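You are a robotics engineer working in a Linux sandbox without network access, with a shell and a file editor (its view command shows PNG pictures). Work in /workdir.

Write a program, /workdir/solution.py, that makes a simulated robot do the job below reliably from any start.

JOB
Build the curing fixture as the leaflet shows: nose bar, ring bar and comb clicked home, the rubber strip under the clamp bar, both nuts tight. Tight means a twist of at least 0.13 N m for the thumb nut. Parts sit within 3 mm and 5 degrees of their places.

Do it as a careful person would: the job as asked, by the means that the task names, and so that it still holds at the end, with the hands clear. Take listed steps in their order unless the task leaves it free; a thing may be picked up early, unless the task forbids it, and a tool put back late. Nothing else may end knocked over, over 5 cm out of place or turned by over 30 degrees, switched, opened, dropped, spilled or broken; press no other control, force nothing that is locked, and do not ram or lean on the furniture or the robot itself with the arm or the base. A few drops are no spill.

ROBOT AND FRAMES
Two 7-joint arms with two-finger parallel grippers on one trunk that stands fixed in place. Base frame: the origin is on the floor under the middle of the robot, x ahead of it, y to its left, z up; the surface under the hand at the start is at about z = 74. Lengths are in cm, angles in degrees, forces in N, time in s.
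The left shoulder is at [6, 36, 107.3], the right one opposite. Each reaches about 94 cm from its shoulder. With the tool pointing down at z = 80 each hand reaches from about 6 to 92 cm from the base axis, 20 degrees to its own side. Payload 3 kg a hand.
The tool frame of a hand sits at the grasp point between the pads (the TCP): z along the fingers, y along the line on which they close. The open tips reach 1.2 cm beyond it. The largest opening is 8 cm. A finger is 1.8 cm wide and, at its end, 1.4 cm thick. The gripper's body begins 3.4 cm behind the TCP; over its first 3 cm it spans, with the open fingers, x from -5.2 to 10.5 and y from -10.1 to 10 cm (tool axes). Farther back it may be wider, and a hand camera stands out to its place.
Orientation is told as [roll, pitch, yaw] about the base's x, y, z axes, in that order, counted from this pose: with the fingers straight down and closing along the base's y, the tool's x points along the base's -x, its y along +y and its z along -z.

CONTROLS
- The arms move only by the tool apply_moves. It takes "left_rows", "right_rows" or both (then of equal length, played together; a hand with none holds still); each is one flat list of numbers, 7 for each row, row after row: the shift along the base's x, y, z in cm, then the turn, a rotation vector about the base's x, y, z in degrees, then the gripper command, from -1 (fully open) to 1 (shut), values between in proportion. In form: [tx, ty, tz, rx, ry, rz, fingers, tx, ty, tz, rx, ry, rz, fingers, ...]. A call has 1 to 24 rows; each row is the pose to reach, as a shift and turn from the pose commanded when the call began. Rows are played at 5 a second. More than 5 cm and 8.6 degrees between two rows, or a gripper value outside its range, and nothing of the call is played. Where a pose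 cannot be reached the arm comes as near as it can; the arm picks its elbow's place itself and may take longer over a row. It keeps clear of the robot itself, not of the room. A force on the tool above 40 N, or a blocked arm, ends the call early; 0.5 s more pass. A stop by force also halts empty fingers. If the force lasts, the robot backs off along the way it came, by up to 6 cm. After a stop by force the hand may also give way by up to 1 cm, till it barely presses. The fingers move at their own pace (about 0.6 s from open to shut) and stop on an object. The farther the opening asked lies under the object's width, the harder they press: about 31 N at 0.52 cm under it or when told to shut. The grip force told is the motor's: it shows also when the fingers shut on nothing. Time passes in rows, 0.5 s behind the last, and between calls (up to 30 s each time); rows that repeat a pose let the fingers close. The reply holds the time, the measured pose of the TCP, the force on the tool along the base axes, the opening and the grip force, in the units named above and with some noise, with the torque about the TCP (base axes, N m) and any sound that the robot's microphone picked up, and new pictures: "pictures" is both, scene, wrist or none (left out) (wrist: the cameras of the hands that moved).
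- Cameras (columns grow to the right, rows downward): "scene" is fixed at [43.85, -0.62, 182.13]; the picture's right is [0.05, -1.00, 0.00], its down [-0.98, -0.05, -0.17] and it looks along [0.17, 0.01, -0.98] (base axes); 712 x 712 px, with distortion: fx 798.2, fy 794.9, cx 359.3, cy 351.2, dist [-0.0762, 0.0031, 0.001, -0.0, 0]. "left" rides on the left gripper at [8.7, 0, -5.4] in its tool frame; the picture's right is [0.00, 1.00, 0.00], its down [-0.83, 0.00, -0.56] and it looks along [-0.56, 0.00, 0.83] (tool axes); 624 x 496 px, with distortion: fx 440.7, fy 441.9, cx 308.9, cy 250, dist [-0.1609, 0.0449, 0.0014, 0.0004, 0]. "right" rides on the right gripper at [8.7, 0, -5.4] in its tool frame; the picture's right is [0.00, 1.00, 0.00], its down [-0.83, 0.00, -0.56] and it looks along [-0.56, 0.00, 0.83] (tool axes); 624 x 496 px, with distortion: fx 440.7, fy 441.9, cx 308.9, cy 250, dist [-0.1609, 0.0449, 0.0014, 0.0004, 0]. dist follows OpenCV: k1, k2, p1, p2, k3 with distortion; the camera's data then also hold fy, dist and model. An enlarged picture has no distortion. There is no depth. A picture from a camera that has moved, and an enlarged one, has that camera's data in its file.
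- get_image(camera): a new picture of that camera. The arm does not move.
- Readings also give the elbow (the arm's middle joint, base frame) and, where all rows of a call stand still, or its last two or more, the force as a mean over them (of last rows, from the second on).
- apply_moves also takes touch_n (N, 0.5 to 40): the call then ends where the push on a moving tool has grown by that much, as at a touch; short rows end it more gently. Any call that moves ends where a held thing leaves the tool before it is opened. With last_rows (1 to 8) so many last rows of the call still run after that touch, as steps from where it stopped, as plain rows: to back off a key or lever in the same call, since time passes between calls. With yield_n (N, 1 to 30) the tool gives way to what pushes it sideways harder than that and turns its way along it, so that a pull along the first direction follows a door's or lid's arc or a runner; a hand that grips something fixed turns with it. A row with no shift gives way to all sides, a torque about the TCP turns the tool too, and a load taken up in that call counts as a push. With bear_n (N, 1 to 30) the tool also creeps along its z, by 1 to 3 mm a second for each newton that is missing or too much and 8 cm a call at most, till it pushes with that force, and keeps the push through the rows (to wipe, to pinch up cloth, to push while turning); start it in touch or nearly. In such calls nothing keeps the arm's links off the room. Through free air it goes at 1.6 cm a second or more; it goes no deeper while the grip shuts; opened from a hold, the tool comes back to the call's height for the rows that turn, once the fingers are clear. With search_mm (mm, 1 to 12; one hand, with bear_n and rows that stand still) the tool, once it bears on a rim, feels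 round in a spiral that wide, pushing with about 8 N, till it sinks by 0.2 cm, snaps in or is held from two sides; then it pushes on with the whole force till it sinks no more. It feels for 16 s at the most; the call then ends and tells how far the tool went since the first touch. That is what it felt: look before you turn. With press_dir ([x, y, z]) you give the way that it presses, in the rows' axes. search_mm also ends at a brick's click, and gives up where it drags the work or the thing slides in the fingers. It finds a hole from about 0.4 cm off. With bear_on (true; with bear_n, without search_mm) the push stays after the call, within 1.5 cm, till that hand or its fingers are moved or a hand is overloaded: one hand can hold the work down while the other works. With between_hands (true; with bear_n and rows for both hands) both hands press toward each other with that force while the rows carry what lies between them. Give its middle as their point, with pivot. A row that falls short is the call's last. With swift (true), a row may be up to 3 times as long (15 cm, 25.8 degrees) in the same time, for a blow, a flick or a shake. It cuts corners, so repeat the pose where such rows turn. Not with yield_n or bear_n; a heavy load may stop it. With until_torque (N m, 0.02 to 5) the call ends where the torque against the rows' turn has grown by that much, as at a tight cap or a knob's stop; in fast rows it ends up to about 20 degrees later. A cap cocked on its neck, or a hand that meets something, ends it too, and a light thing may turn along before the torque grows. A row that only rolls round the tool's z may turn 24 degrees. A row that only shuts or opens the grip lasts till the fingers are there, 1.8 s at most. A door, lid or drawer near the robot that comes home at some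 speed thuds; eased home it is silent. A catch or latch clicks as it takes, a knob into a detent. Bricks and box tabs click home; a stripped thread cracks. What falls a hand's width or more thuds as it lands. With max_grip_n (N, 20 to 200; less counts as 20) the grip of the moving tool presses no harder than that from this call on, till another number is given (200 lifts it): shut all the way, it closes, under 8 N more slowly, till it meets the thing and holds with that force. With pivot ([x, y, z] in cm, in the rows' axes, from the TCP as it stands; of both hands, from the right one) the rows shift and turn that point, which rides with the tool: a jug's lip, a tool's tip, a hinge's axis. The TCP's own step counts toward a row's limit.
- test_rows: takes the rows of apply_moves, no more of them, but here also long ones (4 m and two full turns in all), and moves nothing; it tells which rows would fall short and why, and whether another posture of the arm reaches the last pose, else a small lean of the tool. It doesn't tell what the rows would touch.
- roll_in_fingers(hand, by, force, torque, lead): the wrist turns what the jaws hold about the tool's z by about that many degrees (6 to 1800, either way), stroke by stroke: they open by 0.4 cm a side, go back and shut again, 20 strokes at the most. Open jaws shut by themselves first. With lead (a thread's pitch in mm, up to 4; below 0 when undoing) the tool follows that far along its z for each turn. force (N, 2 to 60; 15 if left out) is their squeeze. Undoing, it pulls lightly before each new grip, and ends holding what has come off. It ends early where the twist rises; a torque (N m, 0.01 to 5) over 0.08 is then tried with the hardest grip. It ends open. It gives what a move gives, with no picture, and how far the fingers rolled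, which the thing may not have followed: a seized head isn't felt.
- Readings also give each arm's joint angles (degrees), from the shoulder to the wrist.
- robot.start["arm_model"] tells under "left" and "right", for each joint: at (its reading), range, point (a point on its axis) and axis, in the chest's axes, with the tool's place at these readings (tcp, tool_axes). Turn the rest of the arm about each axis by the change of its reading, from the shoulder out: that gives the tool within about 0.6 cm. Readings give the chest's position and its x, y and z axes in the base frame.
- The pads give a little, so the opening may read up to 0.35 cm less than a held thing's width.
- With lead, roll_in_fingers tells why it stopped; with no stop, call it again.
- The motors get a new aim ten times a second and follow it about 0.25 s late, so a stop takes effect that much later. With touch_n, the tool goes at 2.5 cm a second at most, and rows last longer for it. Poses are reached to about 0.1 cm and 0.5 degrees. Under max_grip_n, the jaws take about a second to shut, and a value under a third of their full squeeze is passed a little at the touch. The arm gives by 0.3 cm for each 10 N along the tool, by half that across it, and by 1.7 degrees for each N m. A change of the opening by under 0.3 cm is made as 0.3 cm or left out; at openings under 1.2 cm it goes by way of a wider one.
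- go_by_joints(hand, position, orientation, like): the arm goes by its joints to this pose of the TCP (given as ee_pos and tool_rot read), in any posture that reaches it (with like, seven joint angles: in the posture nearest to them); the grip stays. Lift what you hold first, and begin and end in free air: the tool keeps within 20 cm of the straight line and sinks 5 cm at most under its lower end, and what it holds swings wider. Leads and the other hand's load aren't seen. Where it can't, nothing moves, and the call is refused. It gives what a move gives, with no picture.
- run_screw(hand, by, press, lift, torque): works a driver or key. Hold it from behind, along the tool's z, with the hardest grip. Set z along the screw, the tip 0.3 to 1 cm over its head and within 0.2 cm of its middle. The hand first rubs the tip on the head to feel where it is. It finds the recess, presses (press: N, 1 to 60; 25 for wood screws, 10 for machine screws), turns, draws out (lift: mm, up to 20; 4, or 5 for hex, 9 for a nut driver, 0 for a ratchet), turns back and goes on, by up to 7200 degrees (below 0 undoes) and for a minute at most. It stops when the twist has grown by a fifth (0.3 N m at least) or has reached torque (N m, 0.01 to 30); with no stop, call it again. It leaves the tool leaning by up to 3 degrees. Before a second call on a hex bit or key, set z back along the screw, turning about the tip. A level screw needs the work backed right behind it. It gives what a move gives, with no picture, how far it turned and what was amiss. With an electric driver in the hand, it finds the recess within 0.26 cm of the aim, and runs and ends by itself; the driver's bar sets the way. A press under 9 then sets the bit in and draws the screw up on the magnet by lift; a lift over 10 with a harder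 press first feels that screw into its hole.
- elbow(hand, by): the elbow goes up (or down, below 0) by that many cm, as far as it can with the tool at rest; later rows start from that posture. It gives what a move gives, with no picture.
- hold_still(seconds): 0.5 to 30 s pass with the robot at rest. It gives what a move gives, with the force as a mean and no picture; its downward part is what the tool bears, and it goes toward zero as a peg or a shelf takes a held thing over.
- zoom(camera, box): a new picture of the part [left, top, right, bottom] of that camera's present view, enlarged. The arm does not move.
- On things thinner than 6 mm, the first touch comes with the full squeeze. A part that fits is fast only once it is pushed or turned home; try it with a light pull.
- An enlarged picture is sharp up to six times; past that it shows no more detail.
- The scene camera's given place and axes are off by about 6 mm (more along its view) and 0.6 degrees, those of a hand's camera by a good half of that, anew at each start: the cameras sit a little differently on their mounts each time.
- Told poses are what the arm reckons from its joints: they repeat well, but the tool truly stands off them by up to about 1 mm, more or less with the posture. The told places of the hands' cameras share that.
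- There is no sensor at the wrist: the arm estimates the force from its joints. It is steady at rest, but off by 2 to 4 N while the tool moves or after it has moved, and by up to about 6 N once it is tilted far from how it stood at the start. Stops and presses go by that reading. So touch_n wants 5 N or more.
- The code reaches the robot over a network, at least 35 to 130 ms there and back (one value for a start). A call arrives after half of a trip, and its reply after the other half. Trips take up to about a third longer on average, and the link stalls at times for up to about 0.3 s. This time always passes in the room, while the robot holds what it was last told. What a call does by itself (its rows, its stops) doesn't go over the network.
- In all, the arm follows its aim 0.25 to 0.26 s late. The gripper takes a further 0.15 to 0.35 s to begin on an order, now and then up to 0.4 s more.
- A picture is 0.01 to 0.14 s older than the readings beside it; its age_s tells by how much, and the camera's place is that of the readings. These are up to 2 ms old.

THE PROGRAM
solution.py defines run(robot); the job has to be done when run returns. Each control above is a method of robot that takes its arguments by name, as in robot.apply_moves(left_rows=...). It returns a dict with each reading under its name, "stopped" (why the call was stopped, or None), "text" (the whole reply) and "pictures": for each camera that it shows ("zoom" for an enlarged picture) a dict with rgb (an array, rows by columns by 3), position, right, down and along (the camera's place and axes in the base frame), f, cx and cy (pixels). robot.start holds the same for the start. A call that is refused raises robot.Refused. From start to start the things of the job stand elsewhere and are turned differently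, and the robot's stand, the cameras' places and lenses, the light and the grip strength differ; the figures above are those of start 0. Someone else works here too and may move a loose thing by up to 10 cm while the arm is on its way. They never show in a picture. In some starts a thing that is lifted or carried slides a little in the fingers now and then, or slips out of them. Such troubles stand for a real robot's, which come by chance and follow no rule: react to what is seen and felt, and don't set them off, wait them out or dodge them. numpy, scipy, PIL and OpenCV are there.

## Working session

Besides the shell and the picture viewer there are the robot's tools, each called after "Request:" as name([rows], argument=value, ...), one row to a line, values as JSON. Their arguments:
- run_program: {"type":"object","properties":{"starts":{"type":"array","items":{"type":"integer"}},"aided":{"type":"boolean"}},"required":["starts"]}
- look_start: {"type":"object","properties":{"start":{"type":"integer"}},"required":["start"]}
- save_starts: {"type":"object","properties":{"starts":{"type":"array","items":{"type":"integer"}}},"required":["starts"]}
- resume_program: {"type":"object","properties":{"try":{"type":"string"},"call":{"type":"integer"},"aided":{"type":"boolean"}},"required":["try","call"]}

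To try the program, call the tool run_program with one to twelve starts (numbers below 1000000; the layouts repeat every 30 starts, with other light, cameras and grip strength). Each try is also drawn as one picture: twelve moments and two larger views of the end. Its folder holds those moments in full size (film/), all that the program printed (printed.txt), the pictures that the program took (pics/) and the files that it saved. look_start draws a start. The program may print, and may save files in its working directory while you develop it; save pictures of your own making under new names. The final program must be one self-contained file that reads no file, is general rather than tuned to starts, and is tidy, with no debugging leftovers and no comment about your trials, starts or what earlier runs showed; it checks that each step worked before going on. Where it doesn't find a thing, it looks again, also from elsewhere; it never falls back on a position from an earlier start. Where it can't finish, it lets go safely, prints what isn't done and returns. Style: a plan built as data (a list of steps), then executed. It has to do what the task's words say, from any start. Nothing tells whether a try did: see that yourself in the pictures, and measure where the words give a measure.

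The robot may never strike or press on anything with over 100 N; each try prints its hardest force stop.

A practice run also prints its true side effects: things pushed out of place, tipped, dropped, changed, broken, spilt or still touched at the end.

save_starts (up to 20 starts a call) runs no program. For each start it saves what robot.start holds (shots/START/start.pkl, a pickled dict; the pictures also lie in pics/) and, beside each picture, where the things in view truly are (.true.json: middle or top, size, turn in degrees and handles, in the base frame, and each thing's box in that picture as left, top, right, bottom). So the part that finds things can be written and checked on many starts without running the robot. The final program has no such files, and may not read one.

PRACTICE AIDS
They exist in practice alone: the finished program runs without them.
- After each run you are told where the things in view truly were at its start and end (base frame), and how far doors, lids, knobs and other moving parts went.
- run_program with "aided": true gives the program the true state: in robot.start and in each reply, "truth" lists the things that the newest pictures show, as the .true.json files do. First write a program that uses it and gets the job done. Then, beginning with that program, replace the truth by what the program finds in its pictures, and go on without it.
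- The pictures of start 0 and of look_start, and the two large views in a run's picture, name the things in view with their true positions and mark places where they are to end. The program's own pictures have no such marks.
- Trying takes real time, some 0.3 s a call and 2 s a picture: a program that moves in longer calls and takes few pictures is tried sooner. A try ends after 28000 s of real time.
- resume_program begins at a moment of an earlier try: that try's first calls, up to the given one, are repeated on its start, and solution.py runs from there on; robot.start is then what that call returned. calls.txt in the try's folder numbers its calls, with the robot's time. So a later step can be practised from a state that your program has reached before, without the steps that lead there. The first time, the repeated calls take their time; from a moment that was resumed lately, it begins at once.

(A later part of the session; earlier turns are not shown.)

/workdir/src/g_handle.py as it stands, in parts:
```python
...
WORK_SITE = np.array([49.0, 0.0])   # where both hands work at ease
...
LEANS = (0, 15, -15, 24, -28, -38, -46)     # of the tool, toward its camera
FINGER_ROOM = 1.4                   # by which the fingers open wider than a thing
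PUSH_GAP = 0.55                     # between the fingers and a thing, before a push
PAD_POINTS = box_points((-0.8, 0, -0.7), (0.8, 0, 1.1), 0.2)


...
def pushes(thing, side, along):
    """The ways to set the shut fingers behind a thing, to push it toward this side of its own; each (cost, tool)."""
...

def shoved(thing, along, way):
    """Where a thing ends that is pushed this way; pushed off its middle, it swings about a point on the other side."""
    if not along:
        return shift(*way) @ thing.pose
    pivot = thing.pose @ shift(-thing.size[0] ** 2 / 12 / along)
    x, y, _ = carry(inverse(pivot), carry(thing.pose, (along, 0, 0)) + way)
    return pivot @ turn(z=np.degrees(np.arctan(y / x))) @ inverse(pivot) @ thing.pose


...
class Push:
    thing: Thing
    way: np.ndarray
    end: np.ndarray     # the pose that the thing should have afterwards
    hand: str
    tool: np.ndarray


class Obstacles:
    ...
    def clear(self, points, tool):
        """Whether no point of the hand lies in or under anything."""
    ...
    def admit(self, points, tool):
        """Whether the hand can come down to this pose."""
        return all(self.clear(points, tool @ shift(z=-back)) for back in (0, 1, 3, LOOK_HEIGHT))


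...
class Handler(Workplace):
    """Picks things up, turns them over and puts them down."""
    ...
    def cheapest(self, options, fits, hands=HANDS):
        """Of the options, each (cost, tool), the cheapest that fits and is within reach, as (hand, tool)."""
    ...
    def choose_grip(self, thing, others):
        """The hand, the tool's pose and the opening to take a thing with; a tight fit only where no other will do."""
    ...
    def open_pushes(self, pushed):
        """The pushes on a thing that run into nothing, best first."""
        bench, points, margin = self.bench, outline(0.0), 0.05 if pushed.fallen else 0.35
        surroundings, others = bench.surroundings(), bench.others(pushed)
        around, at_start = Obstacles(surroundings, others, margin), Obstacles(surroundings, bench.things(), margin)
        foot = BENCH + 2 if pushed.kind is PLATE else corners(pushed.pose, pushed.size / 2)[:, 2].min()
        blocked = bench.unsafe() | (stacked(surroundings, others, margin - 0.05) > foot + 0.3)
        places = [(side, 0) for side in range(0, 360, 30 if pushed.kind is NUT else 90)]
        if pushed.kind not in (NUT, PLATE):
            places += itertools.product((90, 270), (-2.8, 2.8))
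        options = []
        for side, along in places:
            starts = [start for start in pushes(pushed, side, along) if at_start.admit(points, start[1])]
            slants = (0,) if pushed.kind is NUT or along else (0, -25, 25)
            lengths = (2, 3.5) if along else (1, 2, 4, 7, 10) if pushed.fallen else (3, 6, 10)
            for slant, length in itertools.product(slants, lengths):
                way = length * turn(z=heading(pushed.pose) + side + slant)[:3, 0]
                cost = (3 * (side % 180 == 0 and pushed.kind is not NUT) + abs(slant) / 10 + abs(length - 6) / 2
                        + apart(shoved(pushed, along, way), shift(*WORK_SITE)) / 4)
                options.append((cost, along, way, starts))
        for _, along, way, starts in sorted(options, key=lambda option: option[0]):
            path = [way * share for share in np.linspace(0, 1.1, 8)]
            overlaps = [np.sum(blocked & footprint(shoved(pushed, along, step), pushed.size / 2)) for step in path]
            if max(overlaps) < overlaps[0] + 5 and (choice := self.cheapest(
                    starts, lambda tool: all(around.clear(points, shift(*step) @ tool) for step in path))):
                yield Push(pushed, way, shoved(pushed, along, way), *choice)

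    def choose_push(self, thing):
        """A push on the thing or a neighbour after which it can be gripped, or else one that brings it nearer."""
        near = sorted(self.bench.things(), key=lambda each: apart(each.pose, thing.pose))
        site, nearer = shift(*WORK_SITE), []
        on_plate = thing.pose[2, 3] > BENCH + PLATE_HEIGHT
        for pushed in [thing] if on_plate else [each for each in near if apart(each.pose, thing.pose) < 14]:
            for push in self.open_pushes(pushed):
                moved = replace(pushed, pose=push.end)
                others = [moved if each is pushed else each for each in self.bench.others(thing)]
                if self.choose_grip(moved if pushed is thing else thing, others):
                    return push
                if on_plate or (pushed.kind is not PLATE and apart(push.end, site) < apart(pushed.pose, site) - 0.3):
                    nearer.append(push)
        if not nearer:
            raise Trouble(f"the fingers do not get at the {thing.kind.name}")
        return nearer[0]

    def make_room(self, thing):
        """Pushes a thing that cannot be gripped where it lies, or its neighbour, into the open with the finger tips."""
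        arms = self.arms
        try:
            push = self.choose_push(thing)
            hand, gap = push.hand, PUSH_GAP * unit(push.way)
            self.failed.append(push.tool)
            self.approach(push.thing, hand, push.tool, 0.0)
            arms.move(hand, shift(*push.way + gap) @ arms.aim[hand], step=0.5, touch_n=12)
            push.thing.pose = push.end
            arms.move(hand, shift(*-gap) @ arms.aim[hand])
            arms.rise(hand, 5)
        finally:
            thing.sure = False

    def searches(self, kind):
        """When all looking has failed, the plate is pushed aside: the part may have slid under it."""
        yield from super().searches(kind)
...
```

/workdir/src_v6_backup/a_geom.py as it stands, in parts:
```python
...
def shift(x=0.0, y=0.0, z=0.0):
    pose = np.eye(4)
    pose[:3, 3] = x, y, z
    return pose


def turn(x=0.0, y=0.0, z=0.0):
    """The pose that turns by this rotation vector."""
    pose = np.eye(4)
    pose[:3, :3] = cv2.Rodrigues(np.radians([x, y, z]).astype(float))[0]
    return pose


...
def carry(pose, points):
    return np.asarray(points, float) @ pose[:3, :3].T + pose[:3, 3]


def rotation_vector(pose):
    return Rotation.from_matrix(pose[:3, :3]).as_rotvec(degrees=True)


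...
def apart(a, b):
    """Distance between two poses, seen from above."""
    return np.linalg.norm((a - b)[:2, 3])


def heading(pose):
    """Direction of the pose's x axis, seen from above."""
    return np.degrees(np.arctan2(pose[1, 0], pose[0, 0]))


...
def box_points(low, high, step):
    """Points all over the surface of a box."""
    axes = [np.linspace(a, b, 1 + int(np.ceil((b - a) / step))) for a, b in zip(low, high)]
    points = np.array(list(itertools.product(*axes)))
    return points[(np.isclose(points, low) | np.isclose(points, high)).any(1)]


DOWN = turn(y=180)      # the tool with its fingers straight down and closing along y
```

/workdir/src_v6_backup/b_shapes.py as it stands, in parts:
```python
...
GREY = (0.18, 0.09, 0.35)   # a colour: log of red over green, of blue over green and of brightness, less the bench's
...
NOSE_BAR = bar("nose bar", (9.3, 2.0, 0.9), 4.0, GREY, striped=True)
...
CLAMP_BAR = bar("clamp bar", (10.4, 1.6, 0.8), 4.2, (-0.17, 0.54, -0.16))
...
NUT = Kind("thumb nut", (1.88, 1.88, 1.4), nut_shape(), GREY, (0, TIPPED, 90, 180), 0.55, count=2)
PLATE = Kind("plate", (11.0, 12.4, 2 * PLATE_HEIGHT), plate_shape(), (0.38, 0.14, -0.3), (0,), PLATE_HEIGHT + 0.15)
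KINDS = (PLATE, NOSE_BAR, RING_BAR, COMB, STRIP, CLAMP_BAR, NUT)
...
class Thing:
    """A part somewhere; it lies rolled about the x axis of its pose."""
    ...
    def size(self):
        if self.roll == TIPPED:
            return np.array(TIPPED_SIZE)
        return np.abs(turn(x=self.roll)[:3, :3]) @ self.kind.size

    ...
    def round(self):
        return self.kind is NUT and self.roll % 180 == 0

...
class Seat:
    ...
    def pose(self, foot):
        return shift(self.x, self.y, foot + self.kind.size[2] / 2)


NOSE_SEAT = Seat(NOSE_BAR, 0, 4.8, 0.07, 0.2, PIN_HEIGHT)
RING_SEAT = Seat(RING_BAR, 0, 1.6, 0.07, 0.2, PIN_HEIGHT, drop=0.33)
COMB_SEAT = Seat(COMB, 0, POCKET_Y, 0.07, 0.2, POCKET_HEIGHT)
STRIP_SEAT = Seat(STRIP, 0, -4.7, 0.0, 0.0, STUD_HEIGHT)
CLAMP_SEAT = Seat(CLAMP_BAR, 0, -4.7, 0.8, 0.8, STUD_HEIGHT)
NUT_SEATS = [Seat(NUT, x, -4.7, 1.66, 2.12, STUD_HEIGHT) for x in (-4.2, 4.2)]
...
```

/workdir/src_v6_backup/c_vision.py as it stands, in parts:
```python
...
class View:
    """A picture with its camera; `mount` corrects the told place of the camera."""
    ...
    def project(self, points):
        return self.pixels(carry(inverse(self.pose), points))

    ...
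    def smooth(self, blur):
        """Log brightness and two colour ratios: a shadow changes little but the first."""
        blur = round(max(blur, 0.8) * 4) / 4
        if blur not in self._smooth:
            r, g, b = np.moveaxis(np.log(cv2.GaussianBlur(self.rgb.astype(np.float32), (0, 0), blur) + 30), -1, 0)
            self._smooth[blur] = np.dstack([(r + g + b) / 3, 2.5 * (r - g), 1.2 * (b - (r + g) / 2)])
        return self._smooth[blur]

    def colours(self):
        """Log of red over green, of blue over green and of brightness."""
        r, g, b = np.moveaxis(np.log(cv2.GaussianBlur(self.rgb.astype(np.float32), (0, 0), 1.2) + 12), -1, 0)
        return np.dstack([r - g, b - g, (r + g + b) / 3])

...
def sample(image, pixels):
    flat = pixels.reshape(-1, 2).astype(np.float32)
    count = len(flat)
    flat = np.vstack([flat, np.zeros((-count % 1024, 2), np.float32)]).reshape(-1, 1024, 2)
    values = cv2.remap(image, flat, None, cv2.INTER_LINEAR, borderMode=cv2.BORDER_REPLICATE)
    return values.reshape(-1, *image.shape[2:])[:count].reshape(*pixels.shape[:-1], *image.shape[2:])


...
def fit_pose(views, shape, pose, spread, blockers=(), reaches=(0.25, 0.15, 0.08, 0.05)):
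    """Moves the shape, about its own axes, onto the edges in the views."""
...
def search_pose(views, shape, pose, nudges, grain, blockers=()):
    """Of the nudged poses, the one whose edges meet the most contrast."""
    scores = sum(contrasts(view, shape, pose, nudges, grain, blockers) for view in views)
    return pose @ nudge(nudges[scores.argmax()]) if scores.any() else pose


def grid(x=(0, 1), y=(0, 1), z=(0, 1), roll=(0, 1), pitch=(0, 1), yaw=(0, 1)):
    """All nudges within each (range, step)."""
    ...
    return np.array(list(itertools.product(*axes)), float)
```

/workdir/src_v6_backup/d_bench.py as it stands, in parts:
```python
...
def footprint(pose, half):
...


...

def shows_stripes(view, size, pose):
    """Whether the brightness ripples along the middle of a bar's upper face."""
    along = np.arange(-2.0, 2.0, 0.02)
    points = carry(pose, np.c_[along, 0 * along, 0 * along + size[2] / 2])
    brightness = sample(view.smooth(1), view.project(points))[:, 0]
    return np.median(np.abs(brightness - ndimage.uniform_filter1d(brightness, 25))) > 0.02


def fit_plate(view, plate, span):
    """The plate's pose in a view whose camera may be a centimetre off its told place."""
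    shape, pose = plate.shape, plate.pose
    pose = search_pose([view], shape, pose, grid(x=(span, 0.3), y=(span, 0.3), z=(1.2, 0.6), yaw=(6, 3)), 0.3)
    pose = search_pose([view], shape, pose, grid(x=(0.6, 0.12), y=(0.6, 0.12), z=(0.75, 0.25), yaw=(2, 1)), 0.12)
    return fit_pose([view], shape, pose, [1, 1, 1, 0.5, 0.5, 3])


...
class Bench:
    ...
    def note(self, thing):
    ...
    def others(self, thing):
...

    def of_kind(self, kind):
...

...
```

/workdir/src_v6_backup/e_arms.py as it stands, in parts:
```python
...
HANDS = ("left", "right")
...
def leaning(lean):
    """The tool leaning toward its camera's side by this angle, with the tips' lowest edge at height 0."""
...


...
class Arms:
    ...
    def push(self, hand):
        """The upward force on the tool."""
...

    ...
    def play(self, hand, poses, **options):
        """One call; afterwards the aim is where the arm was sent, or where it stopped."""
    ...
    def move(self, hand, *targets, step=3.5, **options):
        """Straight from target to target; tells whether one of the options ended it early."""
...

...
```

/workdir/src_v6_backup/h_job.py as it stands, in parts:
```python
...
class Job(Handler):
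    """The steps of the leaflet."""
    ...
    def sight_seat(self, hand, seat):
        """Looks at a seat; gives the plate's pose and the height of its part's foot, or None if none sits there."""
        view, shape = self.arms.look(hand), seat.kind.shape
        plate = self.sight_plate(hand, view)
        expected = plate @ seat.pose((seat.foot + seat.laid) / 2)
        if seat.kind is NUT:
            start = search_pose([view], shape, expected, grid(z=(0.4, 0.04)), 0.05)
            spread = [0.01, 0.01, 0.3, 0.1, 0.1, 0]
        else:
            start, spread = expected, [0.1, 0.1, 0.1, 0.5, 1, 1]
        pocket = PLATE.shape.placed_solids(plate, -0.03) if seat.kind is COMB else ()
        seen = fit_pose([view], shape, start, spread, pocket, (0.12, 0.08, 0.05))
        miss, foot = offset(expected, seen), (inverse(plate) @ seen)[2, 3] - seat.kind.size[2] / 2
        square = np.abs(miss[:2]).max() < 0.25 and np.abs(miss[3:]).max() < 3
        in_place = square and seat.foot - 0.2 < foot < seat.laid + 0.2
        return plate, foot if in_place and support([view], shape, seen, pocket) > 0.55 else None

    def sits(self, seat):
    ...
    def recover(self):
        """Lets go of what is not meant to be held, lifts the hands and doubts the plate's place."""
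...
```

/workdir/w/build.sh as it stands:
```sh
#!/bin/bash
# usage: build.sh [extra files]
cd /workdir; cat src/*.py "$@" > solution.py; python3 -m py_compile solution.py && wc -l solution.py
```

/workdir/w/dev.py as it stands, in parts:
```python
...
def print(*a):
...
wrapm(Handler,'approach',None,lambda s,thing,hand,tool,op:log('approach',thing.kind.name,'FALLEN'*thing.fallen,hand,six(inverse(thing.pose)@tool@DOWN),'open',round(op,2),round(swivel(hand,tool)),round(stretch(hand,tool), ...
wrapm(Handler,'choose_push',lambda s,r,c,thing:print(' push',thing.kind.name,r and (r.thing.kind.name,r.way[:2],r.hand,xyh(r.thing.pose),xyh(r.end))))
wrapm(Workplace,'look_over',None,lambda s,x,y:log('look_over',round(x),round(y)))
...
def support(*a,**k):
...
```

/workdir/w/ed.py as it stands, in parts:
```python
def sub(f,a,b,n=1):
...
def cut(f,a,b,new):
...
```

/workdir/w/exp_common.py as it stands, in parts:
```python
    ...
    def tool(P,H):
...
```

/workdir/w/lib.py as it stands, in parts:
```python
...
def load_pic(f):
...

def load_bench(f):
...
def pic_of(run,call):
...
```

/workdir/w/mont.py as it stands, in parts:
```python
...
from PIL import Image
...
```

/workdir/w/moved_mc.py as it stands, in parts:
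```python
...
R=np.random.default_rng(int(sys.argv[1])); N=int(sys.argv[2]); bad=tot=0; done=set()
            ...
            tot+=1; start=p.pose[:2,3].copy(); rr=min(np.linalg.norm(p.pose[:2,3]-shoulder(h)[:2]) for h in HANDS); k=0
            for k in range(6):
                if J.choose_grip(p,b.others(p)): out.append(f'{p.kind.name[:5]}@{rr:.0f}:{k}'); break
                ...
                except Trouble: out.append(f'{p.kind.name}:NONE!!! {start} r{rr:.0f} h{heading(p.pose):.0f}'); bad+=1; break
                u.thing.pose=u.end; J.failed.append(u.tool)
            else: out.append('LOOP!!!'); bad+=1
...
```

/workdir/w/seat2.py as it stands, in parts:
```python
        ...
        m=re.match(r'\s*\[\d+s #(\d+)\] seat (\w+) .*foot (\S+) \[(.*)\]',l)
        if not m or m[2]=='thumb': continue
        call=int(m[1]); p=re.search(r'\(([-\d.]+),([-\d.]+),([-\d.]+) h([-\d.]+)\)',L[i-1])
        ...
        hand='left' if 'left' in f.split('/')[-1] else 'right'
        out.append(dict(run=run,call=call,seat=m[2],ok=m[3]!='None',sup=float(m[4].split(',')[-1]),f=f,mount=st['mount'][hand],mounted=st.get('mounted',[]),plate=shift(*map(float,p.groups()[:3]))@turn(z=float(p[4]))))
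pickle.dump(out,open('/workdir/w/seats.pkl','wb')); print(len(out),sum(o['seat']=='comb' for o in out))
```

```bash
cd /workdir; cp -r src src_v7_backup; python3 - <<'E'
import sys; sys.path.insert(0,'w')
from ed import *
f='src/g_handle.py'
sub(f,'''PUSH_GAP = 0.55                     # between the fingers and a thing, before a push
''','''PUSH_GAP = 0.55                     # between the fingers and a thing, before a push
DRAG = {"bear_n": 7, "press_dir": [0, 0, -1]}   # how the fingers bear on a thing that they draw along
''')
sub(f,'''def shoved(thing''','''def drags(thing):
    """The ways to set the shut fingers over a thing, to draw it along by its top; each (cost, tool)."""
    top = thing.pose @ shift(z=thing.size[2] / 2 + PUSH_GAP)
    for yaw, lean in itertools.product(range(0, 360, 15), LEANS):
        yield abs(lean) / 8, top @ turn(z=yaw) @ shift(0.7 * np.sign(lean)) @ leaning(lean)


def shoved(thing''')
sub(f,'''    end: np.ndarray     # the pose that the thing should have afterwards
''','''    end: np.ndarray     # the pose that the thing should have afterwards
    by_top: bool
''')
cut(f,'''        places = [(side, 0) for side''','''    def choose_push''','''        is_bar = pushed.kind not in (NUT, PLATE)
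        places = [(side, 0) for side in range(0, 360, 30 if pushed.kind is NUT else 90)]
        places += itertools.product((90, 270), (-2.8, 2.8) * is_bar)
        options = []
        for side, along in places:
            starts = [start for start in pushes(pushed, side, along) if at_start.admit(points, start[1])]
            end_on = is_bar and side % 180 == 0
            slants = (0,) if pushed.kind is NUT or along or end_on else (0, -25, 25)
            lengths = (2, 3.5) if along else (1, 2, 4, 7, 10) if pushed.fallen else (3, 6, 10)
            for slant, length in itertools.product(slants, lengths):
                way = length * turn(z=heading(pushed.pose) + side + slant)[:3, 0]
                options.append((3 * end_on + abs(slant) / 10 + abs(length - 6) / 2, along, way, False, starts))
        if is_bar and not pushed.fallen:
            starts = [start for start in drags(pushed) if at_start.admit(points, start[1])]
            options += [(8, 0, 6 * turn(z=angle)[:3, 0], True, starts) for angle in range(0, 360, 30)]
        options.sort(key=lambda option: option[0] + apart(shoved(pushed, *option[1:3]), shift(*WORK_SITE)) / 4)
        for _, along, way, by_top, starts in options:
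            path = [way * share for share in np.linspace(0, 1.1, 8)]
            overlaps = [np.sum(blocked & footprint(shoved(pushed, along, step), pushed.size / 2)) for step in path]
            if max(overlaps) < overlaps[0] + 5 and (choice := self.cheapest(
                    starts, lambda tool: all(around.clear(points, shift(*step) @ tool) for step in path))):
                yield Push(pushed, way, shoved(pushed, along, way), by_top, *choice)

''')
sub(f,'''            arms.move(hand, shift(*push.way + gap) @ arms.aim[hand], step=0.5, touch_n=12)
            push.thing.pose = push.end
            arms.move(hand, shift(*-gap) @ arms.aim[hand])
''','''            push.thing.pose = push.end
            if push.by_top:
                arms.play(hand, [arms.aim[hand]] * 8, **DRAG)
                arms.move(hand, shift(*push.way) @ arms.aim[hand], step=0.3, **DRAG)
            else:
                arms.move(hand, shift(*push.way + gap) @ arms.aim[hand], step=0.5, touch_n=12)
                arms.move(hand, shift(*-gap) @ arms.aim[hand])
''')
sub('w/dev.py',"r.way[:2],r.hand,","r.way[:2],'TOP'*r.by_top,r.hand,")
sub('w/moved_mc.py',"u.thing.pose=u.end;","u.thing.pose=shift(*u.way*R.uniform(.3,.75))@u.thing.pose if u.by_top else u.end; out.append('T' if u.by_top else 'p');")
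sub('w/moved_mc.py',"for k in range(6):","for k in range(9):")
E
cat > w/t1.py <<'E'
from lib import *
b,d=load_bench('/workdir/runs/057_start315/state0187.pkl')
J=Handler.__new__(Handler); J.bench=b; J.failed=[]
p=b.of_kind(NOSE_BAR)[0]
for q in (p.pose.copy(), shift(83.08,-31.15,74.45)@turn(z=71.9)):
    p.pose=q
    for k in range(8):
        t=time.time()
        g=J.choose_grip(p,b.others(p))
        if g: print('grip',k); break
        u=J.choose_push(p); print(p.pose[:2,3],u.way,u.by_top,u.hand,rotation_vector(u.tool@DOWN),time.time()-t)
        p.pose=shift(*u.way*.5)@p.pose if u.by_top else u.end
E
cd w; OMP_NUM_THREADS=1 python3 t1.py
```

```text
[ 83.94 -25.96] [-5.2 -3.   0. ] True right [ -1.66 -23.96  -7.81] 2.8173398971557617
[ 81.34 -27.46] [-3.22  1.36  0.  ] False right [ -4.8  -23.68 -22.59] 2.112025499343872
grip 2
[ 83.08 -31.15] [-6.  0.  0.] True right [ -0.65 -23.99  -3.05] 2.424086093902588
grip 1
```

```bash
cd /workdir/w; sed -i "s/m\[2\]=='thumb': continue/False: continue/; s/mounted=st.get('mounted',\[\]),/mounted=st.get('mounted',[]),own=st['own'].get(hand),/" seat2.py; OMP_NUM_THREADS=1 python3 seat2.py | tail -3; cat > seat4.py <<'E'
from lib import *
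SEATS={'nose':NOSE_SEAT,'ring':RING_SEAT,'comb':COMB_SEAT,'rubber':STRIP_SEAT,'clamp':CLAMP_SEAT}
R={}
for o in pickle.load(open('seats.pkl','rb')):
    if o['seat'] not in SEATS or o['own'] is None: continue
    v=View(load_pic(o['f']),o['mount']); seat=SEATS[o['seat']]; sh=seat.kind.shape
    if 'zoom' in o['f']: continue
    e=o['plate']@seat.pose((seat.foot+seat.laid)/2)
    seen=fit_pose([v],sh,e,[.1,.1,.1,.5,1,1],reaches=(.12,.08,.05))
    if abs(support([v],sh,seen)-o['sup'])>.12: continue
    half=np.divide(seat.kind.size,2)
    pts=carry(seen,box_points(half*(-.7,-.6,1),half*(.7,.6,1),.3))
    tint=np.median(sample(v.colours(),v.project(pts)),0)[:2]-o['own']
    d={k.name:np.linalg.norm(tint-k.colour[:2]) for k in KINDS}
    R.setdefault((o['seat'],o['ok']),[]).append((round(d[seat.kind.name],2),tint,min(d,key=d.get),o['run'],o['call']))
for k,r in R.items():
    r.sort(key=lambda x:x[0]); print(k,len(r),np.mean([x[1] for x in r],0))
    for x in (r[-5:] if k[1] else r[:3]): print('   ',*x)
E
OMP_NUM_THREADS=1 python3 seat4.py
```

```text
050_start257 list index out of range
050_start257 list index out of range
995 90
('nose', True) 73 [0.17 0.16]
    0.09 [0.15 0.18] nose bar 053_start269 133
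    0.09 [0.17 0.18] nose bar 053_start287 97
    0.09 [0.17 0.18] nose bar 057_start311 98
    0.1 [0.15 0.18] nose bar 057_start313 109
    0.1 [0.17 0.19] nose bar 057_start316 106
('ring', True) 82 [ 0.35 -0.53]
    0.09 [ 0.36 -0.53] ring bar 057_start318 177
    0.09 [ 0.36 -0.52] ring bar 057_start322 178
    0.1 [ 0.35 -0.51] ring bar 053_start269 186
    0.45 [ 0.21 -0.18] nose bar 037_start169 192
    0.49 [ 0.21 -0.14] nose bar 037_start176 256
('comb', True) 73 [0.17 0.09]
    0.03 [0.15 0.09] nose bar 053_start261 185
    0.03 [0.16 0.11] nose bar 053_start269 242
    0.03 [0.16 0.11] nose bar 057_start316 216
    0.03 [0.15 0.1 ] nose bar 057_start317 251
    0.04 [0.14 0.11] nose bar 057_start313 209
('rubber', True) 78 [ 0.73 -0.38]
    0.12 [ 0.75 -0.41] rubber strip 034_start126 253
    0.12 [ 0.74 -0.41] rubber strip 053_start268 215
    0.12 [ 0.74 -0.41] rubber strip 054_start306 239
    0.12 [ 0.74 -0.41] rubber strip 054_start307 234
    0.14 [ 0.75 -0.43] rubber strip 043_start2 386
('clamp', True) 77 [-0.15  0.55]
    0.06 [-0.12  0.52] clamp bar 054_start301 261
    0.08 [-0.12  0.49] clamp bar 036_start150 286
    0.08 [-0.1  0.5] clamp bar 042_start172 528
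    0.08 [-0.1   0.51] clamp bar 044_start211 247
    1.28 [ 0.73 -0.37] rubber strip 057_start321 261
('rubber', False) 12 [0.39 0.06]
    0.11 [ 0.74 -0.4 ] rubber strip 042_start166 362
    0.3 [ 0.5  -0.06] plate 042_start166 364
    0.46 [0.5  0.12] plate 057_start319 243
('nose', False) 10 [0.3  0.16]
    0.06 [0.17 0.15] nose bar 042_start169 102
    0.07 [0.15 0.15] nose bar 042_start169 99
    0.08 [0.16 0.17] nose bar 042_start166 86
('ring', False) 13 [0.41 0.03]
    0.11 [ 0.35 -0.51] ring bar 042_start169 273
    0.17 [ 0.37 -0.45] ring bar 042_start169 270
    0.62 [0.43 0.  ] plate 042_start171 222
('comb', False) 8 [0.27 0.14]
    0.02 [0.16 0.08] nose bar 053_start260 282
    0.02 [0.17 0.08] nose bar 053_start260 284
    0.07 [0.16 0.15] nose bar 043_start17 346
('clamp', False) 2 [-0.17  0.54]
    0.02 [-0.15  0.53] clamp bar 042_start166 440
    0.02 [-0.18  0.56] clamp bar 042_start166 442
```

```bash
cd /workdir/w; grep -n "#192\]" ../runs/037_start169/log.txt; grep -n "#256\]" ../runs/037_start176/log.txt; OMP_NUM_THREADS=1 python3 -c "
from lib import *
cv2.imwrite('v.png',np.hstack([cv2.imread(pic_of(r,c)) for r,c in (('037_start169',192),('037_start176',256))]))"
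```

```text
92:  [331s #192] sight plate 0 0.90 (49.75,3.55,76.70 h-179.8) moved [ 0.05  0.15 -0.07] o015
93:  [331s #192] seat ring bar foot 0.166 [0.94]
94:  [331s #192] step ended 
121:  [436s #256] sight plate 0 0.91 (49.38,-0.98,76.70 h-0.1) moved [-0.1  -0.01  0.47] o018
122:  [436s #256] seat ring bar foot 0.154 [0.99]
123:  [436s #256] step ended 
```

View /workdir/w/v.png

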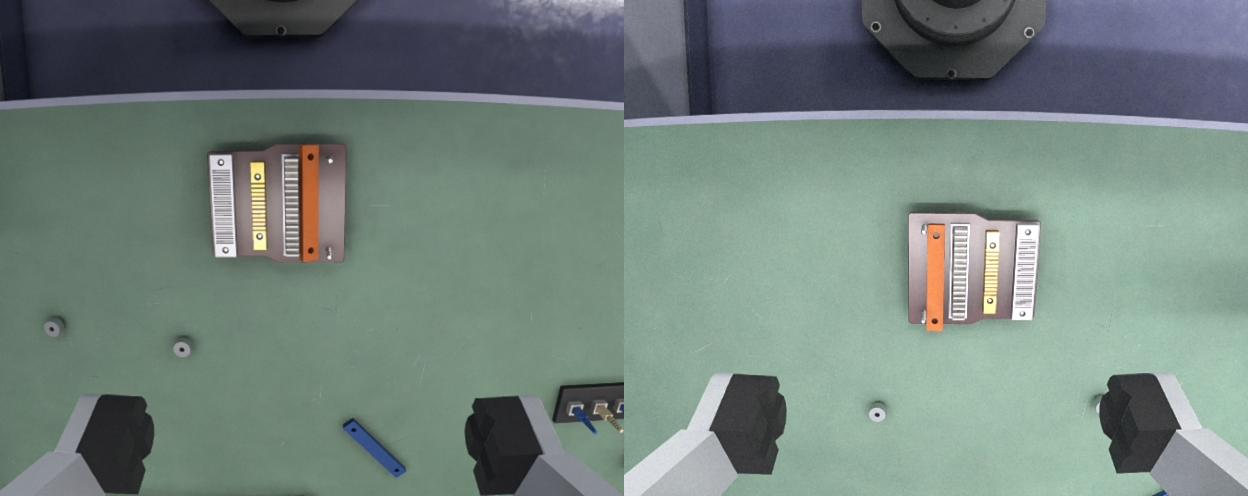

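```bash
cd /workdir; python3 - <<'E'
import sys; sys.path.insert(0,'w')
from ed import *
f='src/d_bench.py'
cut(f,'def shows_stripes','def fit_plate','''def along_top(view, size, pose):
    """The pixels along the middle of a part's upper face."""
    half = min(2.0, 0.4 * size[0])
    along = np.arange(-half, half, 0.02)
    return view.project(carry(pose, np.c_[along, 0 * along, 0 * along + size[2] / 2]))


def shows_stripes(view, size, pose):
    """Whether the brightness ripples along a bar's upper face."""
    brightness = sample(view.smooth(1), along_top(view, size, pose))[:, 0]
    return np.median(np.abs(brightness - ndimage.uniform_filter1d(brightness, 25))) > 0.02


def shows_colour(view, kind, pose, bench_tint):
    """Whether a part's upper face has about its colour; by their edges alone, strip and clamp bar are alike."""
    tint = np.median(sample(view.colours(), along_top(view, kind.size, pose)), 0)[:2] - bench_tint
    return np.linalg.norm(tint - kind.colour[:2]) < 0.5


''')
f='src/h_job.py'
sub(f,'''        return plate, foot if in_place and support([view], shape, seen, pocket) > 0.55 else None
''','''        alike = shows_colour(view, seat.kind, seen, self.bench.own_tint[hand])
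        return plate, foot if in_place and alike and support([view], shape, seen, pocket) > 0.55 else None
''')
E
cat > w/seat5.py <<'E'
from lib import *
R={}
for o in pickle.load(open('seats.pkl','rb')):
    if o['seat']!='thumb' or o['own'] is None or not o['ok'] or 'zoom' in o['f'] or o['run']<'050': continue
    v=View(load_pic(o['f']),o['mount']); best=None
    for seat in NUT_SEATS:
        e=o['plate']@seat.pose((seat.foot+seat.laid)/2)
        s=fit_pose([v],NUT.shape,search_pose([v],NUT.shape,e,grid(z=(.4,.04)),.05),[.05,.05,.3,.1,.1,0],reaches=(.12,.08,.05))
        q=support([v],NUT.shape,s)
        if q>.7:
            t=np.median(sample(v.colours(),along_top(v,NUT.size,s)),0)[:2]-o['own']
            R[(o['run'],o['call'],seat.x)]=np.linalg.norm(t-GREY[:2])
print(len(R),sorted(R.items(),key=lambda x:x[1])[-5:])
E
cd w; OMP_NUM_THREADS=1 python3 seat5.py; cd ..; (echo "STATE='/workdir/runs/057_start321/state0242.pkl'"; cat w/resume_t.py; echo "PLAN=PLAN[11:13]") > w/ov.py; ls runs/057_start321/state*; w/build.sh w/dev.py w/ov.py
```

```text
305 [(('053_start264', 330, 4.2), np.float64(0.08830716288073856)), (('057_start313', 369, -4.2), np.float64(0.08833107191958355)), (('057_start313', 361, -4.2), np.float64(0.08937697142715191)), (('053_start266', 423, 4.2), np.float64(0.08957535035366539)), (('054_start304', 314, -4.2), np.float64(0.0900065991233819))]
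runs/057_start321/state0024.pkl
runs/057_start321/state0038.pkl
runs/057_start321/state0048.pkl
runs/057_start321/state0059.pkl
runs/057_start321/state0109.pkl
runs/057_start321/state0120.pkl
runs/057_start321/state0147.pkl
runs/057_start321/state0158.pkl
runs/057_start321/state0208.pkl
runs/057_start321/state0216.pkl
runs/057_start321/state0242.pkl
runs/057_start321/state0261.pkl
runs/057_start321/state0287.pkl
runs/057_start321/state0304.pkl
runs/057_start321/state0330.pkl
runs/057_start321/state0350.pkl
runs/057_start321/state0401.pkl
runs/057_start321/state0463.pkl
runs/057_start321/state0492.pkl
runs/057_start321/state0493.pkl
2260 solution.py
```

```bash
cd /workdir; cat >> w/ov.py <<'E'
_J2=Job.__init__
def _r2(self,robot):
    _J2(self,robot); a=self.arms; a.aim={h:a.pose(h) for h in HANDS}; a.asked['left']=0.0
    self.bench.note(Thing(CLAMP_BAR,shift(49.24,-6.44,74.4)@turn(z=179.7),sure=False)); self.recover()
Job.__init__=_r2
E
w/build.sh w/dev.py w/ov.py
```

```text
2265 solution.py
```

Request:
resume_program(try="057_start321", call=254)

```text
start 321: the program ran to its end; ended at 670 s after 141 calls; force stops 0; side effects: none; picture: runs/060_start321/film.png
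truly, at the start (base frame, cm): fixture plate middle [63.1, -3.9, 76.6], turned 108.0 degrees; rubber strip middle [63.7, 11.8, 74.4], turned 2.0 degrees; clamp bar middle [76.5, 12.4, 74.4], turned -80.0 degrees; slotted nose bar middle [64.6, -28.0, 74.4], turned -149.0 degrees; brass ring bar middle [68.4, 20.3, 74.4], turned -135.0 degrees; cord comb middle [77.5, -15.8, 74.5], turned 133.0 degrees; thumb nut middle [74.7, -5.9, 74.7], turned 7.0 degrees; thumb nut middle [67.2, -15.2, 74.7], turned -77.0 degrees; blue connector middle [74.0, 38.0, 77.2], turned -90.0 degrees; beige connector middle [74.0, 41.2, 77.2], turned -90.0 degrees
truly, at the end (base frame, cm): fixture plate middle [49.4, -1.9, 76.6], turned -2.0 degrees; rubber strip middle [49.3, -6.6, 77.1], turned -2.0 degrees; clamp bar middle [49.3, -6.5, 77.9], turned 178.0 degrees; slotted nose bar middle [49.6, 2.9, 77.2], turned 178.0 degrees; brass ring bar middle [49.4, -0.3, 77.2], turned -2.0 degrees; cord comb middle [49.3, -3.3, 77.7], turned -2.0 degrees; thumb nut middle [74.7, -5.9, 74.7], turned 7.0 degrees; thumb nut middle [45.0, -6.4, 79.5], turned 17.0 degrees; blue connector middle [74.0, 38.0, 77.2], turned -90.0 degrees; connector rack middle [74.0, 46.0, 74.8], turned -90.0 degrees
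[402s #250]   the clamp bar is not where it was
[449s #272]  trace clamp bar -0.41 0.00 -90 (14.38,2.95,1.94 h89.4) tilt [ 0.76 -0.  ] t002
[494s #289]  trace clamp bar 0.93 0.83 0 (1.81,-3.07,0.73 h179.7) tilt [-0.   -0.38] t003
[522s #297]   the right hand shut to 0.0 cm on a part of 1.6 cm
[547s #310]  trace clamp bar 0.84 0.73 0 (1.80,-2.99,0.53 h-0.6) tilt [0.  0.1] t004
[670s #383] The fixture is built.
```

```bash
cd /workdir/runs/060_start321; head -48 log.txt | cut -c1-220; python3 -c "
import cv2,numpy as np
cv2.imwrite('/workdir/w/v.png',np.vstack([cv2.imread(f't00{k}.jpg') for k in (2,3,4)]))"
```

```text
  [382s #242] note clamp bar 0 0.00 (49.24,-6.44,74.40 h179.7) False
lay the clamp bar on the strip
  [387s #244] look_over 49 -2
  [391s #247] note plate 0 0.79 (49.27,-1.56,76.70 h-0.2) True
  [391s #247] approach clamp bar  left [  0.     0.     1.05   0.    -0.   180.  ] open 3.0 -17 66.2
  [402s #250] sight clamp bar 0 0.00 (76.23,12.43,74.40 h99.7) moved [0. 0. 0.] o001
  the clamp bar is not where it was
  [407s #252] look_over 49 -2
  [411s #255] note plate 0 0.79 (49.28,-1.55,76.70 h-0.1) True
  [411s #255] look_over 76 12
  [436s #266] mount left [ 0.17  0.39  0.09  0.31 -0.25  0.05] (49.32,-1.81,76.70 h-0.5)
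 trace clamp bar -0.41 0.00 -90 (14.38,2.95,1.94 h89.4) tilt [ 0.76 -0.  ] t002
  [462s #274] UNWOUND left [-0.8, -2.9, -0.5, 126.8, 0.3, 55.8, -1.3]
  [481s #283] mount right [ 0.36 -0.13 -0.58 -0.43 -0.24  0.11] (49.34,-1.65,76.70 h-0.3)
  [494s #289] note clamp bar 0 0.83 (51.18,-4.73,77.43 h179.3) True
 trace clamp bar 0.93 0.83 0 (1.81,-3.07,0.73 h179.7) tilt [-0.   -0.38] t003
  [494s #289] approach clamp bar FALLEN right [ -4.96  -0.47   1.15 -22.77 -33.69 172.39] open 3.18 -78 55.5
  the right hand shut to 0.0 cm on a part of 1.6 cm
  [526s #299] look_over 49 -2
  [530s #302] note plate 0 0.82 (49.54,-1.92,76.70 h-2.3) True
  [530s #302] look_over 51 -5
  [547s #310] note clamp bar 0 0.73 (51.09,-4.97,77.23 h-3.1) True
 trace clamp bar 0.84 0.73 0 (1.80,-2.99,0.53 h-0.6) tilt [0.  0.1] t004
  [547s #310] approach clamp bar FALLEN left [   4.84    0.13    1.24   23.3    -9.24 -177.46] open 3.07 -99 53.0
  [582s #320] take left clamp bar w 1.51 pose [  5.     0.     0.05 -23.3    9.24 177.46] seen-pose () False [0.72, 0.73, 0.41, 0.44] roll 0 stripes None
  [583s #321] put_down left clamp bar (57.98,16.59,75.73 h120.0)
  [593s #325] apply_moves left {'touch_n': 8} pos [57.92, 16.6, 75.75] F [2.4, 0.6, 1.7] w 1.51   stopped in row 9 (left hand): the force on the tool changed by as much as was asked; the c
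  [594s #326] note clamp bar 0 0.00 (60.35,12.42,74.40 h120.1) False
  [596s #327] look_over 60 12
  [600s #330] note clamp bar 0 0.96 (60.57,12.47,74.40 h121.1) True
  [600s #330] approach clamp bar  left [  0.     0.     1.05   0.    -0.   180.  ] open 3.0 9 51.8
  [603s #332] sight clamp bar 0 1.00 (60.62,12.40,74.40 h121.2) moved [-0.08 -0.01  0.12] o005
  [611s #339] take left clamp bar w 1.48 pose [ -0.03   0.03  -1.09   0.     0.   179.83] seen-pose [-0.    0.   -0.01 -0.    0.04  0.  ] True [1.0, 1.0, 0.69, 1.0] roll 0 stripes 0.0
  [617s #344] load clamp bar True [1.0, 1.0] corr [ 0.01  0.08 -0.02 -0.06 -0.12 -0.11] o006
  [617s #344] sight plate 0 0.91 (49.38,-1.93,76.70 h-2.0) moved [-0.04 -0.02  0.49] o007
  [620s #348] load clamp bar True [1.0, 1.0] corr [ 0.01 -0.01 -0.03 -0.03  0.03  0.02] o008
  [620s #348] sight plate 0 0.92 (49.33,-1.93,76.70 h-2.0) moved [-0.05  0.    0.12] o009
  [623s #351] lower left (49.25,-6.56,78.99 h178.2) mouth 1.64
  [626s #352] apply_moves left {'bear_n': 10} pos [49.28, -6.58, 79.01] F [-0.2, 2.3, 9.1] w 1.48   
  [626s #352] lowered to [-0.03 -0.02 -0.02  0.22 -0.12 -0.28]
  [628s #354] note clamp bar 0 0.00 (49.24,-6.64,77.89 h178.2) False
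  [631s #357] sight plate 0 0.74 (49.36,-1.96,76.70 h-1.9) moved [-0.01 -0.05  0.1 ] o010
  [631s #357] seat clamp bar foot 0.88 [0.89]
  [631s #357] step ended 
set the first nut on its stud
  [631s #357] approach thumb nut  right [  0.     0.     1.05  -0.    -0.   -20.  ] open 3.28 6 57.0
  [639s #359] UNWOUND left [-0.9, -2.7, -0.2, 126.5, -0.2, 56.5, -1.1]
  [642s #361] sight thumb nut 0 0.76 (67.13,-15.07,74.70 h70.0) moved [0.21 0.37 0.  ] o011
```

View /workdir/w/v.png

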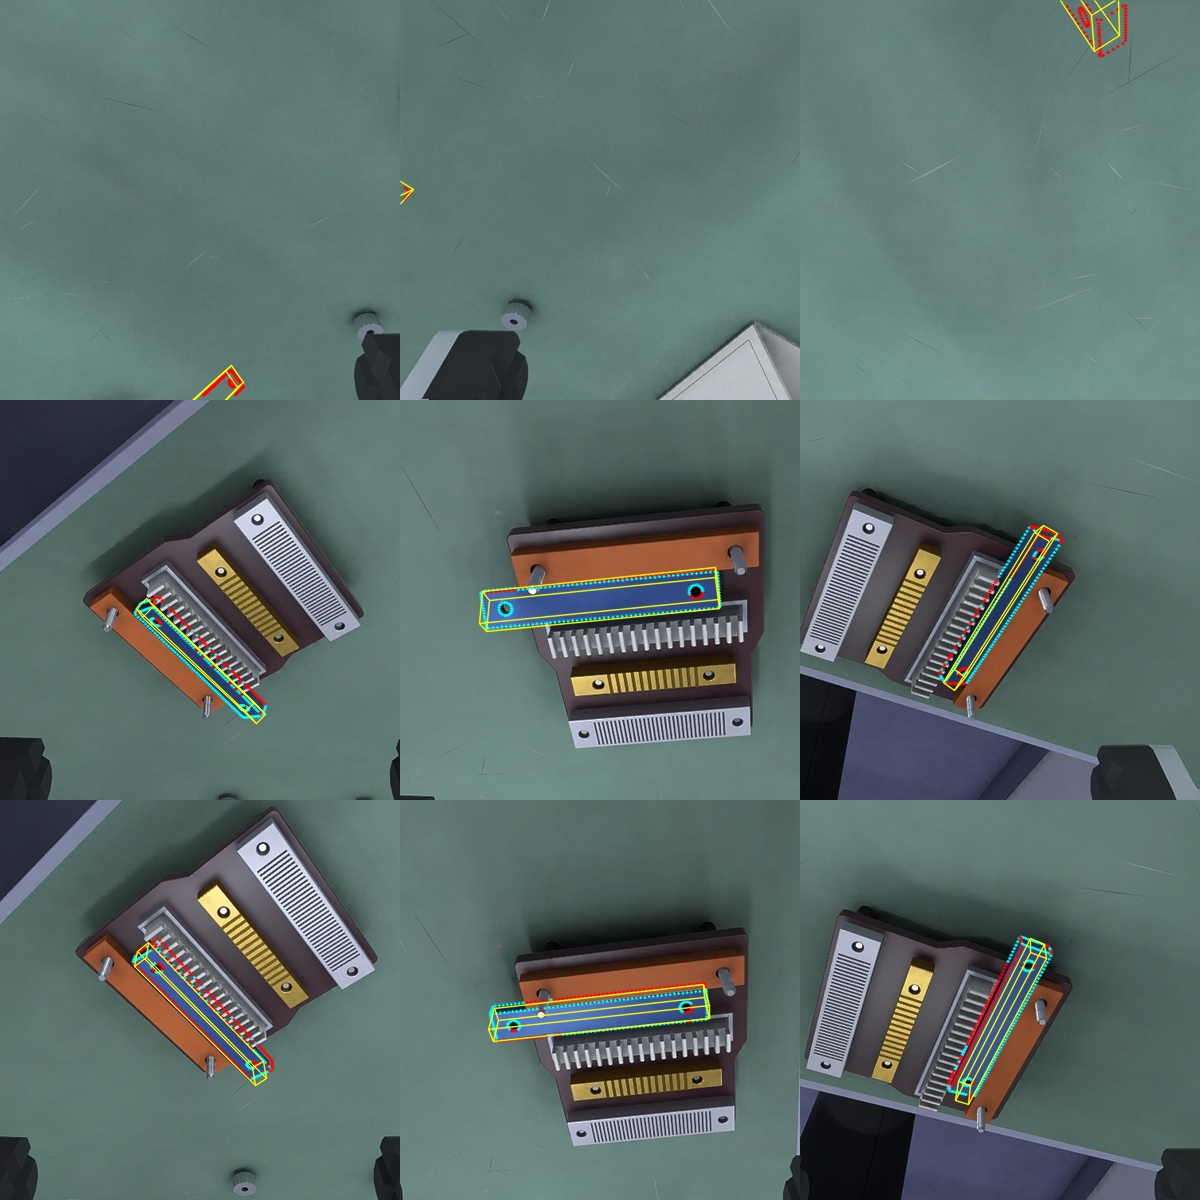

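```bash
cd /workdir; (echo "STATE='/workdir/runs/057_start315/state0187.pkl'"; cat w/resume_t.py; echo "PLAN=PLAN[4:6]"; cat <<'E'
_J2=Job.__init__
def _r2(self,robot):
    _J2(self,robot); a=self.arms; a.aim={h:a.pose(h) for h in HANDS}; a.asked={h:8.0 for h in HANDS}
Job.__init__=_r2
E
) > w/ov.py;  w/build.sh w/dev.py w/ov.py
```

```text
2264 solution.py
```

Request:
resume_program(try="057_start315", call=107)

```text
start 315: the program ran to its end; ended at 330 s after 85 calls; force stops 1, the hardest at 40 N; side effects: none; picture: runs/061_start315/film.png
truly, at the start (base frame, cm): fixture plate middle [70.7, -20.7, 76.6], turned -2.0 degrees; rubber strip middle [56.1, 0.6, 74.4], turned 10.0 degrees; clamp bar middle [77.0, 12.8, 74.4], turned 131.0 degrees; slotted nose bar middle [77.8, -33.8, 74.4], turned 74.0 degrees; brass ring bar middle [76.0, -2.6, 74.4], turned -127.0 degrees; cord comb middle [67.0, -32.3, 74.5], turned -40.0 degrees; thumb nut middle [73.4, -11.4, 74.7], turned -162.0 degrees; thumb nut middle [51.5, -30.1, 74.7], turned -165.0 degrees; blue connector middle [69.0, 28.0, 77.2], turned -90.0 degrees; beige connector middle [69.0, 31.2, 77.2], turned -90.0 degrees; blue connector middle [69.0, 34.4, 77.2], turned -90.0 degrees; teal connector middle [69.0, 37.6, 77.2], turned -90.0 degrees; connector rack middle [69.0, 36.0, 74.8], turned -90.0 degrees; beige connector middle [69.0, 40.8, 77.2], turned -90.0 degrees
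truly, at the end (base frame, cm): fixture plate middle [49.2, 0.0, 76.6], turned -1.0 degrees; rubber strip middle [57.3, -16.3, 74.4], turned 60.0 degrees; clamp bar middle [77.0, 12.8, 74.4], turned 131.0 degrees; slotted nose bar middle [49.2, 4.8, 77.2], turned -1.0 degrees; brass ring bar middle [76.0, -2.6, 74.4], turned -127.0 degrees; cord comb middle [67.0, -32.3, 74.5], turned -40.0 degrees; thumb nut middle [73.4, -11.4, 74.7], turned -162.0 degrees; thumb nut middle [51.5, -30.1, 74.7], turned -165.0 degrees; blue connector middle [69.0, 28.0, 77.2], turned -90.0 degrees; connector rack middle [69.0, 36.0, 74.8], turned -90.0 degrees
[195s #190]  push nose bar ('nose bar', array([-5.2, -3. ]), 'TOP', 'right', '(83.93,-25.93,74.45 h67.1)', '(78.73,-28.93,74.45 h67.1)')
[224s #202]  push nose bar ('nose bar', array([-3.19,  1.44]), '', 'right', '(81.50,-28.36,74.45 h65.8)', '(80.39,-27.40,74.45 h32.7)')
[242s #209]   the right arm was stopped: stopped in row 1 (right hand): the force on the tool passed its limit at 40 N (the readings are from after the stop); the commanded pose is now the measured one
[330s #272] The fixture is built.
```

```bash
cd /workdir/runs/061_start315; head -32 log.txt | cut -c1-240; sed -n 118,132p calls.txt; ls; ls pics | tail -40 | grep png | tr '\n' ' '
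```

```text
lay the nose bar on its pins
  [194s #187] look_over 84 -26
  [195s #190] note nose bar 0 0.95 (83.93,-25.93,74.45 h67.1) True
 push nose bar ('nose bar', array([-5.2, -3. ]), 'TOP', 'right', '(83.93,-25.93,74.45 h67.1)', '(78.73,-28.93,74.45 h67.1)')
  [195s #190] approach nose bar  right [  0.05  -0.2    2.46 -15.69 -20.45 -73.83] open 0.0 -60 64.3
  [206s #192] sight nose bar 0 0.93 (83.84,-25.98,74.45 h67.1) moved [-0.08  0.06  0.02] o001
  [214s #197] apply_moves right {'bear_n': 7, 'press_dir': [0, 0, -1]} pos [84.06, -26.0, 76.38] F [-3.8, 1.2, 6.7] w 0.0   
  [219s #198] apply_moves right {'bear_n': 7, 'press_dir': [0, 0, -1]} pos [78.83, -28.99, 75.87] F [-0.1, 2.2, 3.5] w 0.0   
  [220s #199] look_over 79 -29
  [224s #202] note nose bar 0 0.95 (81.50,-28.36,74.45 h65.8) True
 push nose bar ('nose bar', array([-3.19,  1.44]), '', 'right', '(81.50,-28.36,74.45 h65.8)', '(80.39,-27.40,74.45 h32.7)')
  [224s #202] approach nose bar  right [ -2.8   -2.23   1.21 -18.82 -18.82 -88.56] open 0.0 -72 62.9
  [234s #204] sight nose bar 0 0.98 (81.38,-28.45,74.45 h65.9) moved [-0.13  0.07  0.08] o002
  [242s #209] apply_moves right {} pos [78.76, -30.41, 75.49] F [0.1, 0.5, 0.5] w 0.03   stopped in row 1 (right hand): the force on the tool passed its limit at 40 N (the reading
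  the right arm was stopped: stopped in row 1 (right hand): the force on the tool passed its limit at 40 N (the readings are from after the stop); the commanded pose is now the measured one
  [246s #211] look_over 49 0
  [250s #214] note plate 0 0.86 (49.07,0.12,76.70 h-0.0) True
  [250s #214] look_over 80 -27
  [260s #218] note nose bar 0 0.94 (78.85,-26.95,74.45 h48.6) True
  [260s #218] approach nose bar  right [-3.6 -0.   1.  -0.  -0.   0. ] open 3.4 -2 62.9
  [265s #220] sight nose bar 0 0.99 (78.76,-27.08,74.45 h48.7) moved [-0.16 -0.03  0.11] o003
  [272s #227] take right nose bar w 1.95 pose [ 3.66 -0.03 -0.93 -0.    0.    0.33] seen-pose [ 0.01 -0.    0.07  0.02 -1.02  0.01] True [1.0, 1.0, 1.0, 1.0] roll 180 stripes 0.0
  [274s #228] put_down right nose bar (64.94,-21.16,75.50 h-120.0)
  [282s #233] note nose bar 180 0.00 (66.84,-18.07,74.45 h60.0) True
  [283s #234] approach nose bar  right [ 0.  0.  1.  0. -0.  0.] open 3.4 -1 55.8
  [285s #236] sight nose bar 180 0.96 (66.83,-17.99,74.45 h59.8) moved [ 0.07  0.04 -0.19] o004
  [293s #243] take right nose bar w 1.92 pose [ 0.02 -0.08 -0.98 -0.    0.   -0.22] seen-pose [-0.01 -0.    0.01  0.01  0.03 -0.01] True [0.98, 0.98, 0.98, 0.98] roll 0 stripes 1.0
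  [299s #248] load nose bar True [0.96, 0.96] corr [ 0.1  -0.07 -0.02 -0.05 -0.    0.03] o005
  [299s #248] sight plate 0 0.94 (49.09,-0.09,76.70 h-0.3) moved [ 0.02 -0.21 -0.32] o006
  [302s #252] load nose bar True [0.99, 0.99] corr [-0.09  0.05  0.01  0.05  0.01 -0.03] o007
  [302s #252] sight plate 0 0.97 (49.03,-0.04,76.70 h-0.4) moved [-0.11  0.07 -0.08] o008
  [305s #254] lower right (49.08,4.84,78.30 h179.8) mouth 0.53
118 218.6 s apply_moves
119 219.9 s apply_moves
120 223.6 s apply_moves
121 223.7 s get_image
122 224.1 s zoom
123 234.0 s apply_moves
124 234.1 s zoom
125 235.8 s apply_moves
126 237.6 s apply_moves
127 238.4 s apply_moves
128 240.8 s apply_moves
129 241.8 s apply_moves
130 243.0 s apply_moves
131 246.5 s apply_moves
132 250.0 s apply_moves
calls.txt
film
film.png
log.txt
o001_nose.jpg
o002_nose.jpg
o003_nose.jpg
o004_nose.jpg
o005_load.jpg
o006_plate.jpg
o007_load.jpg
o008_plate.jpg
o009_plate.jpg
o010_plate.jpg
pics
printed.txt
solution.py
state0260.pkl
state0272.pkl
135_zoom.png 137_right.png 138_zoom.png 141_zoom.png 151_right.png 152_zoom.png 155_zoom.png 165_left.png 166_zoom.png 170_right.png 171_zoom.png 173_zoom.png 180_right.png 190_zoom.png 198_right.png 203_right.png 207_right.png 216_right.png 219_left.png 
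```

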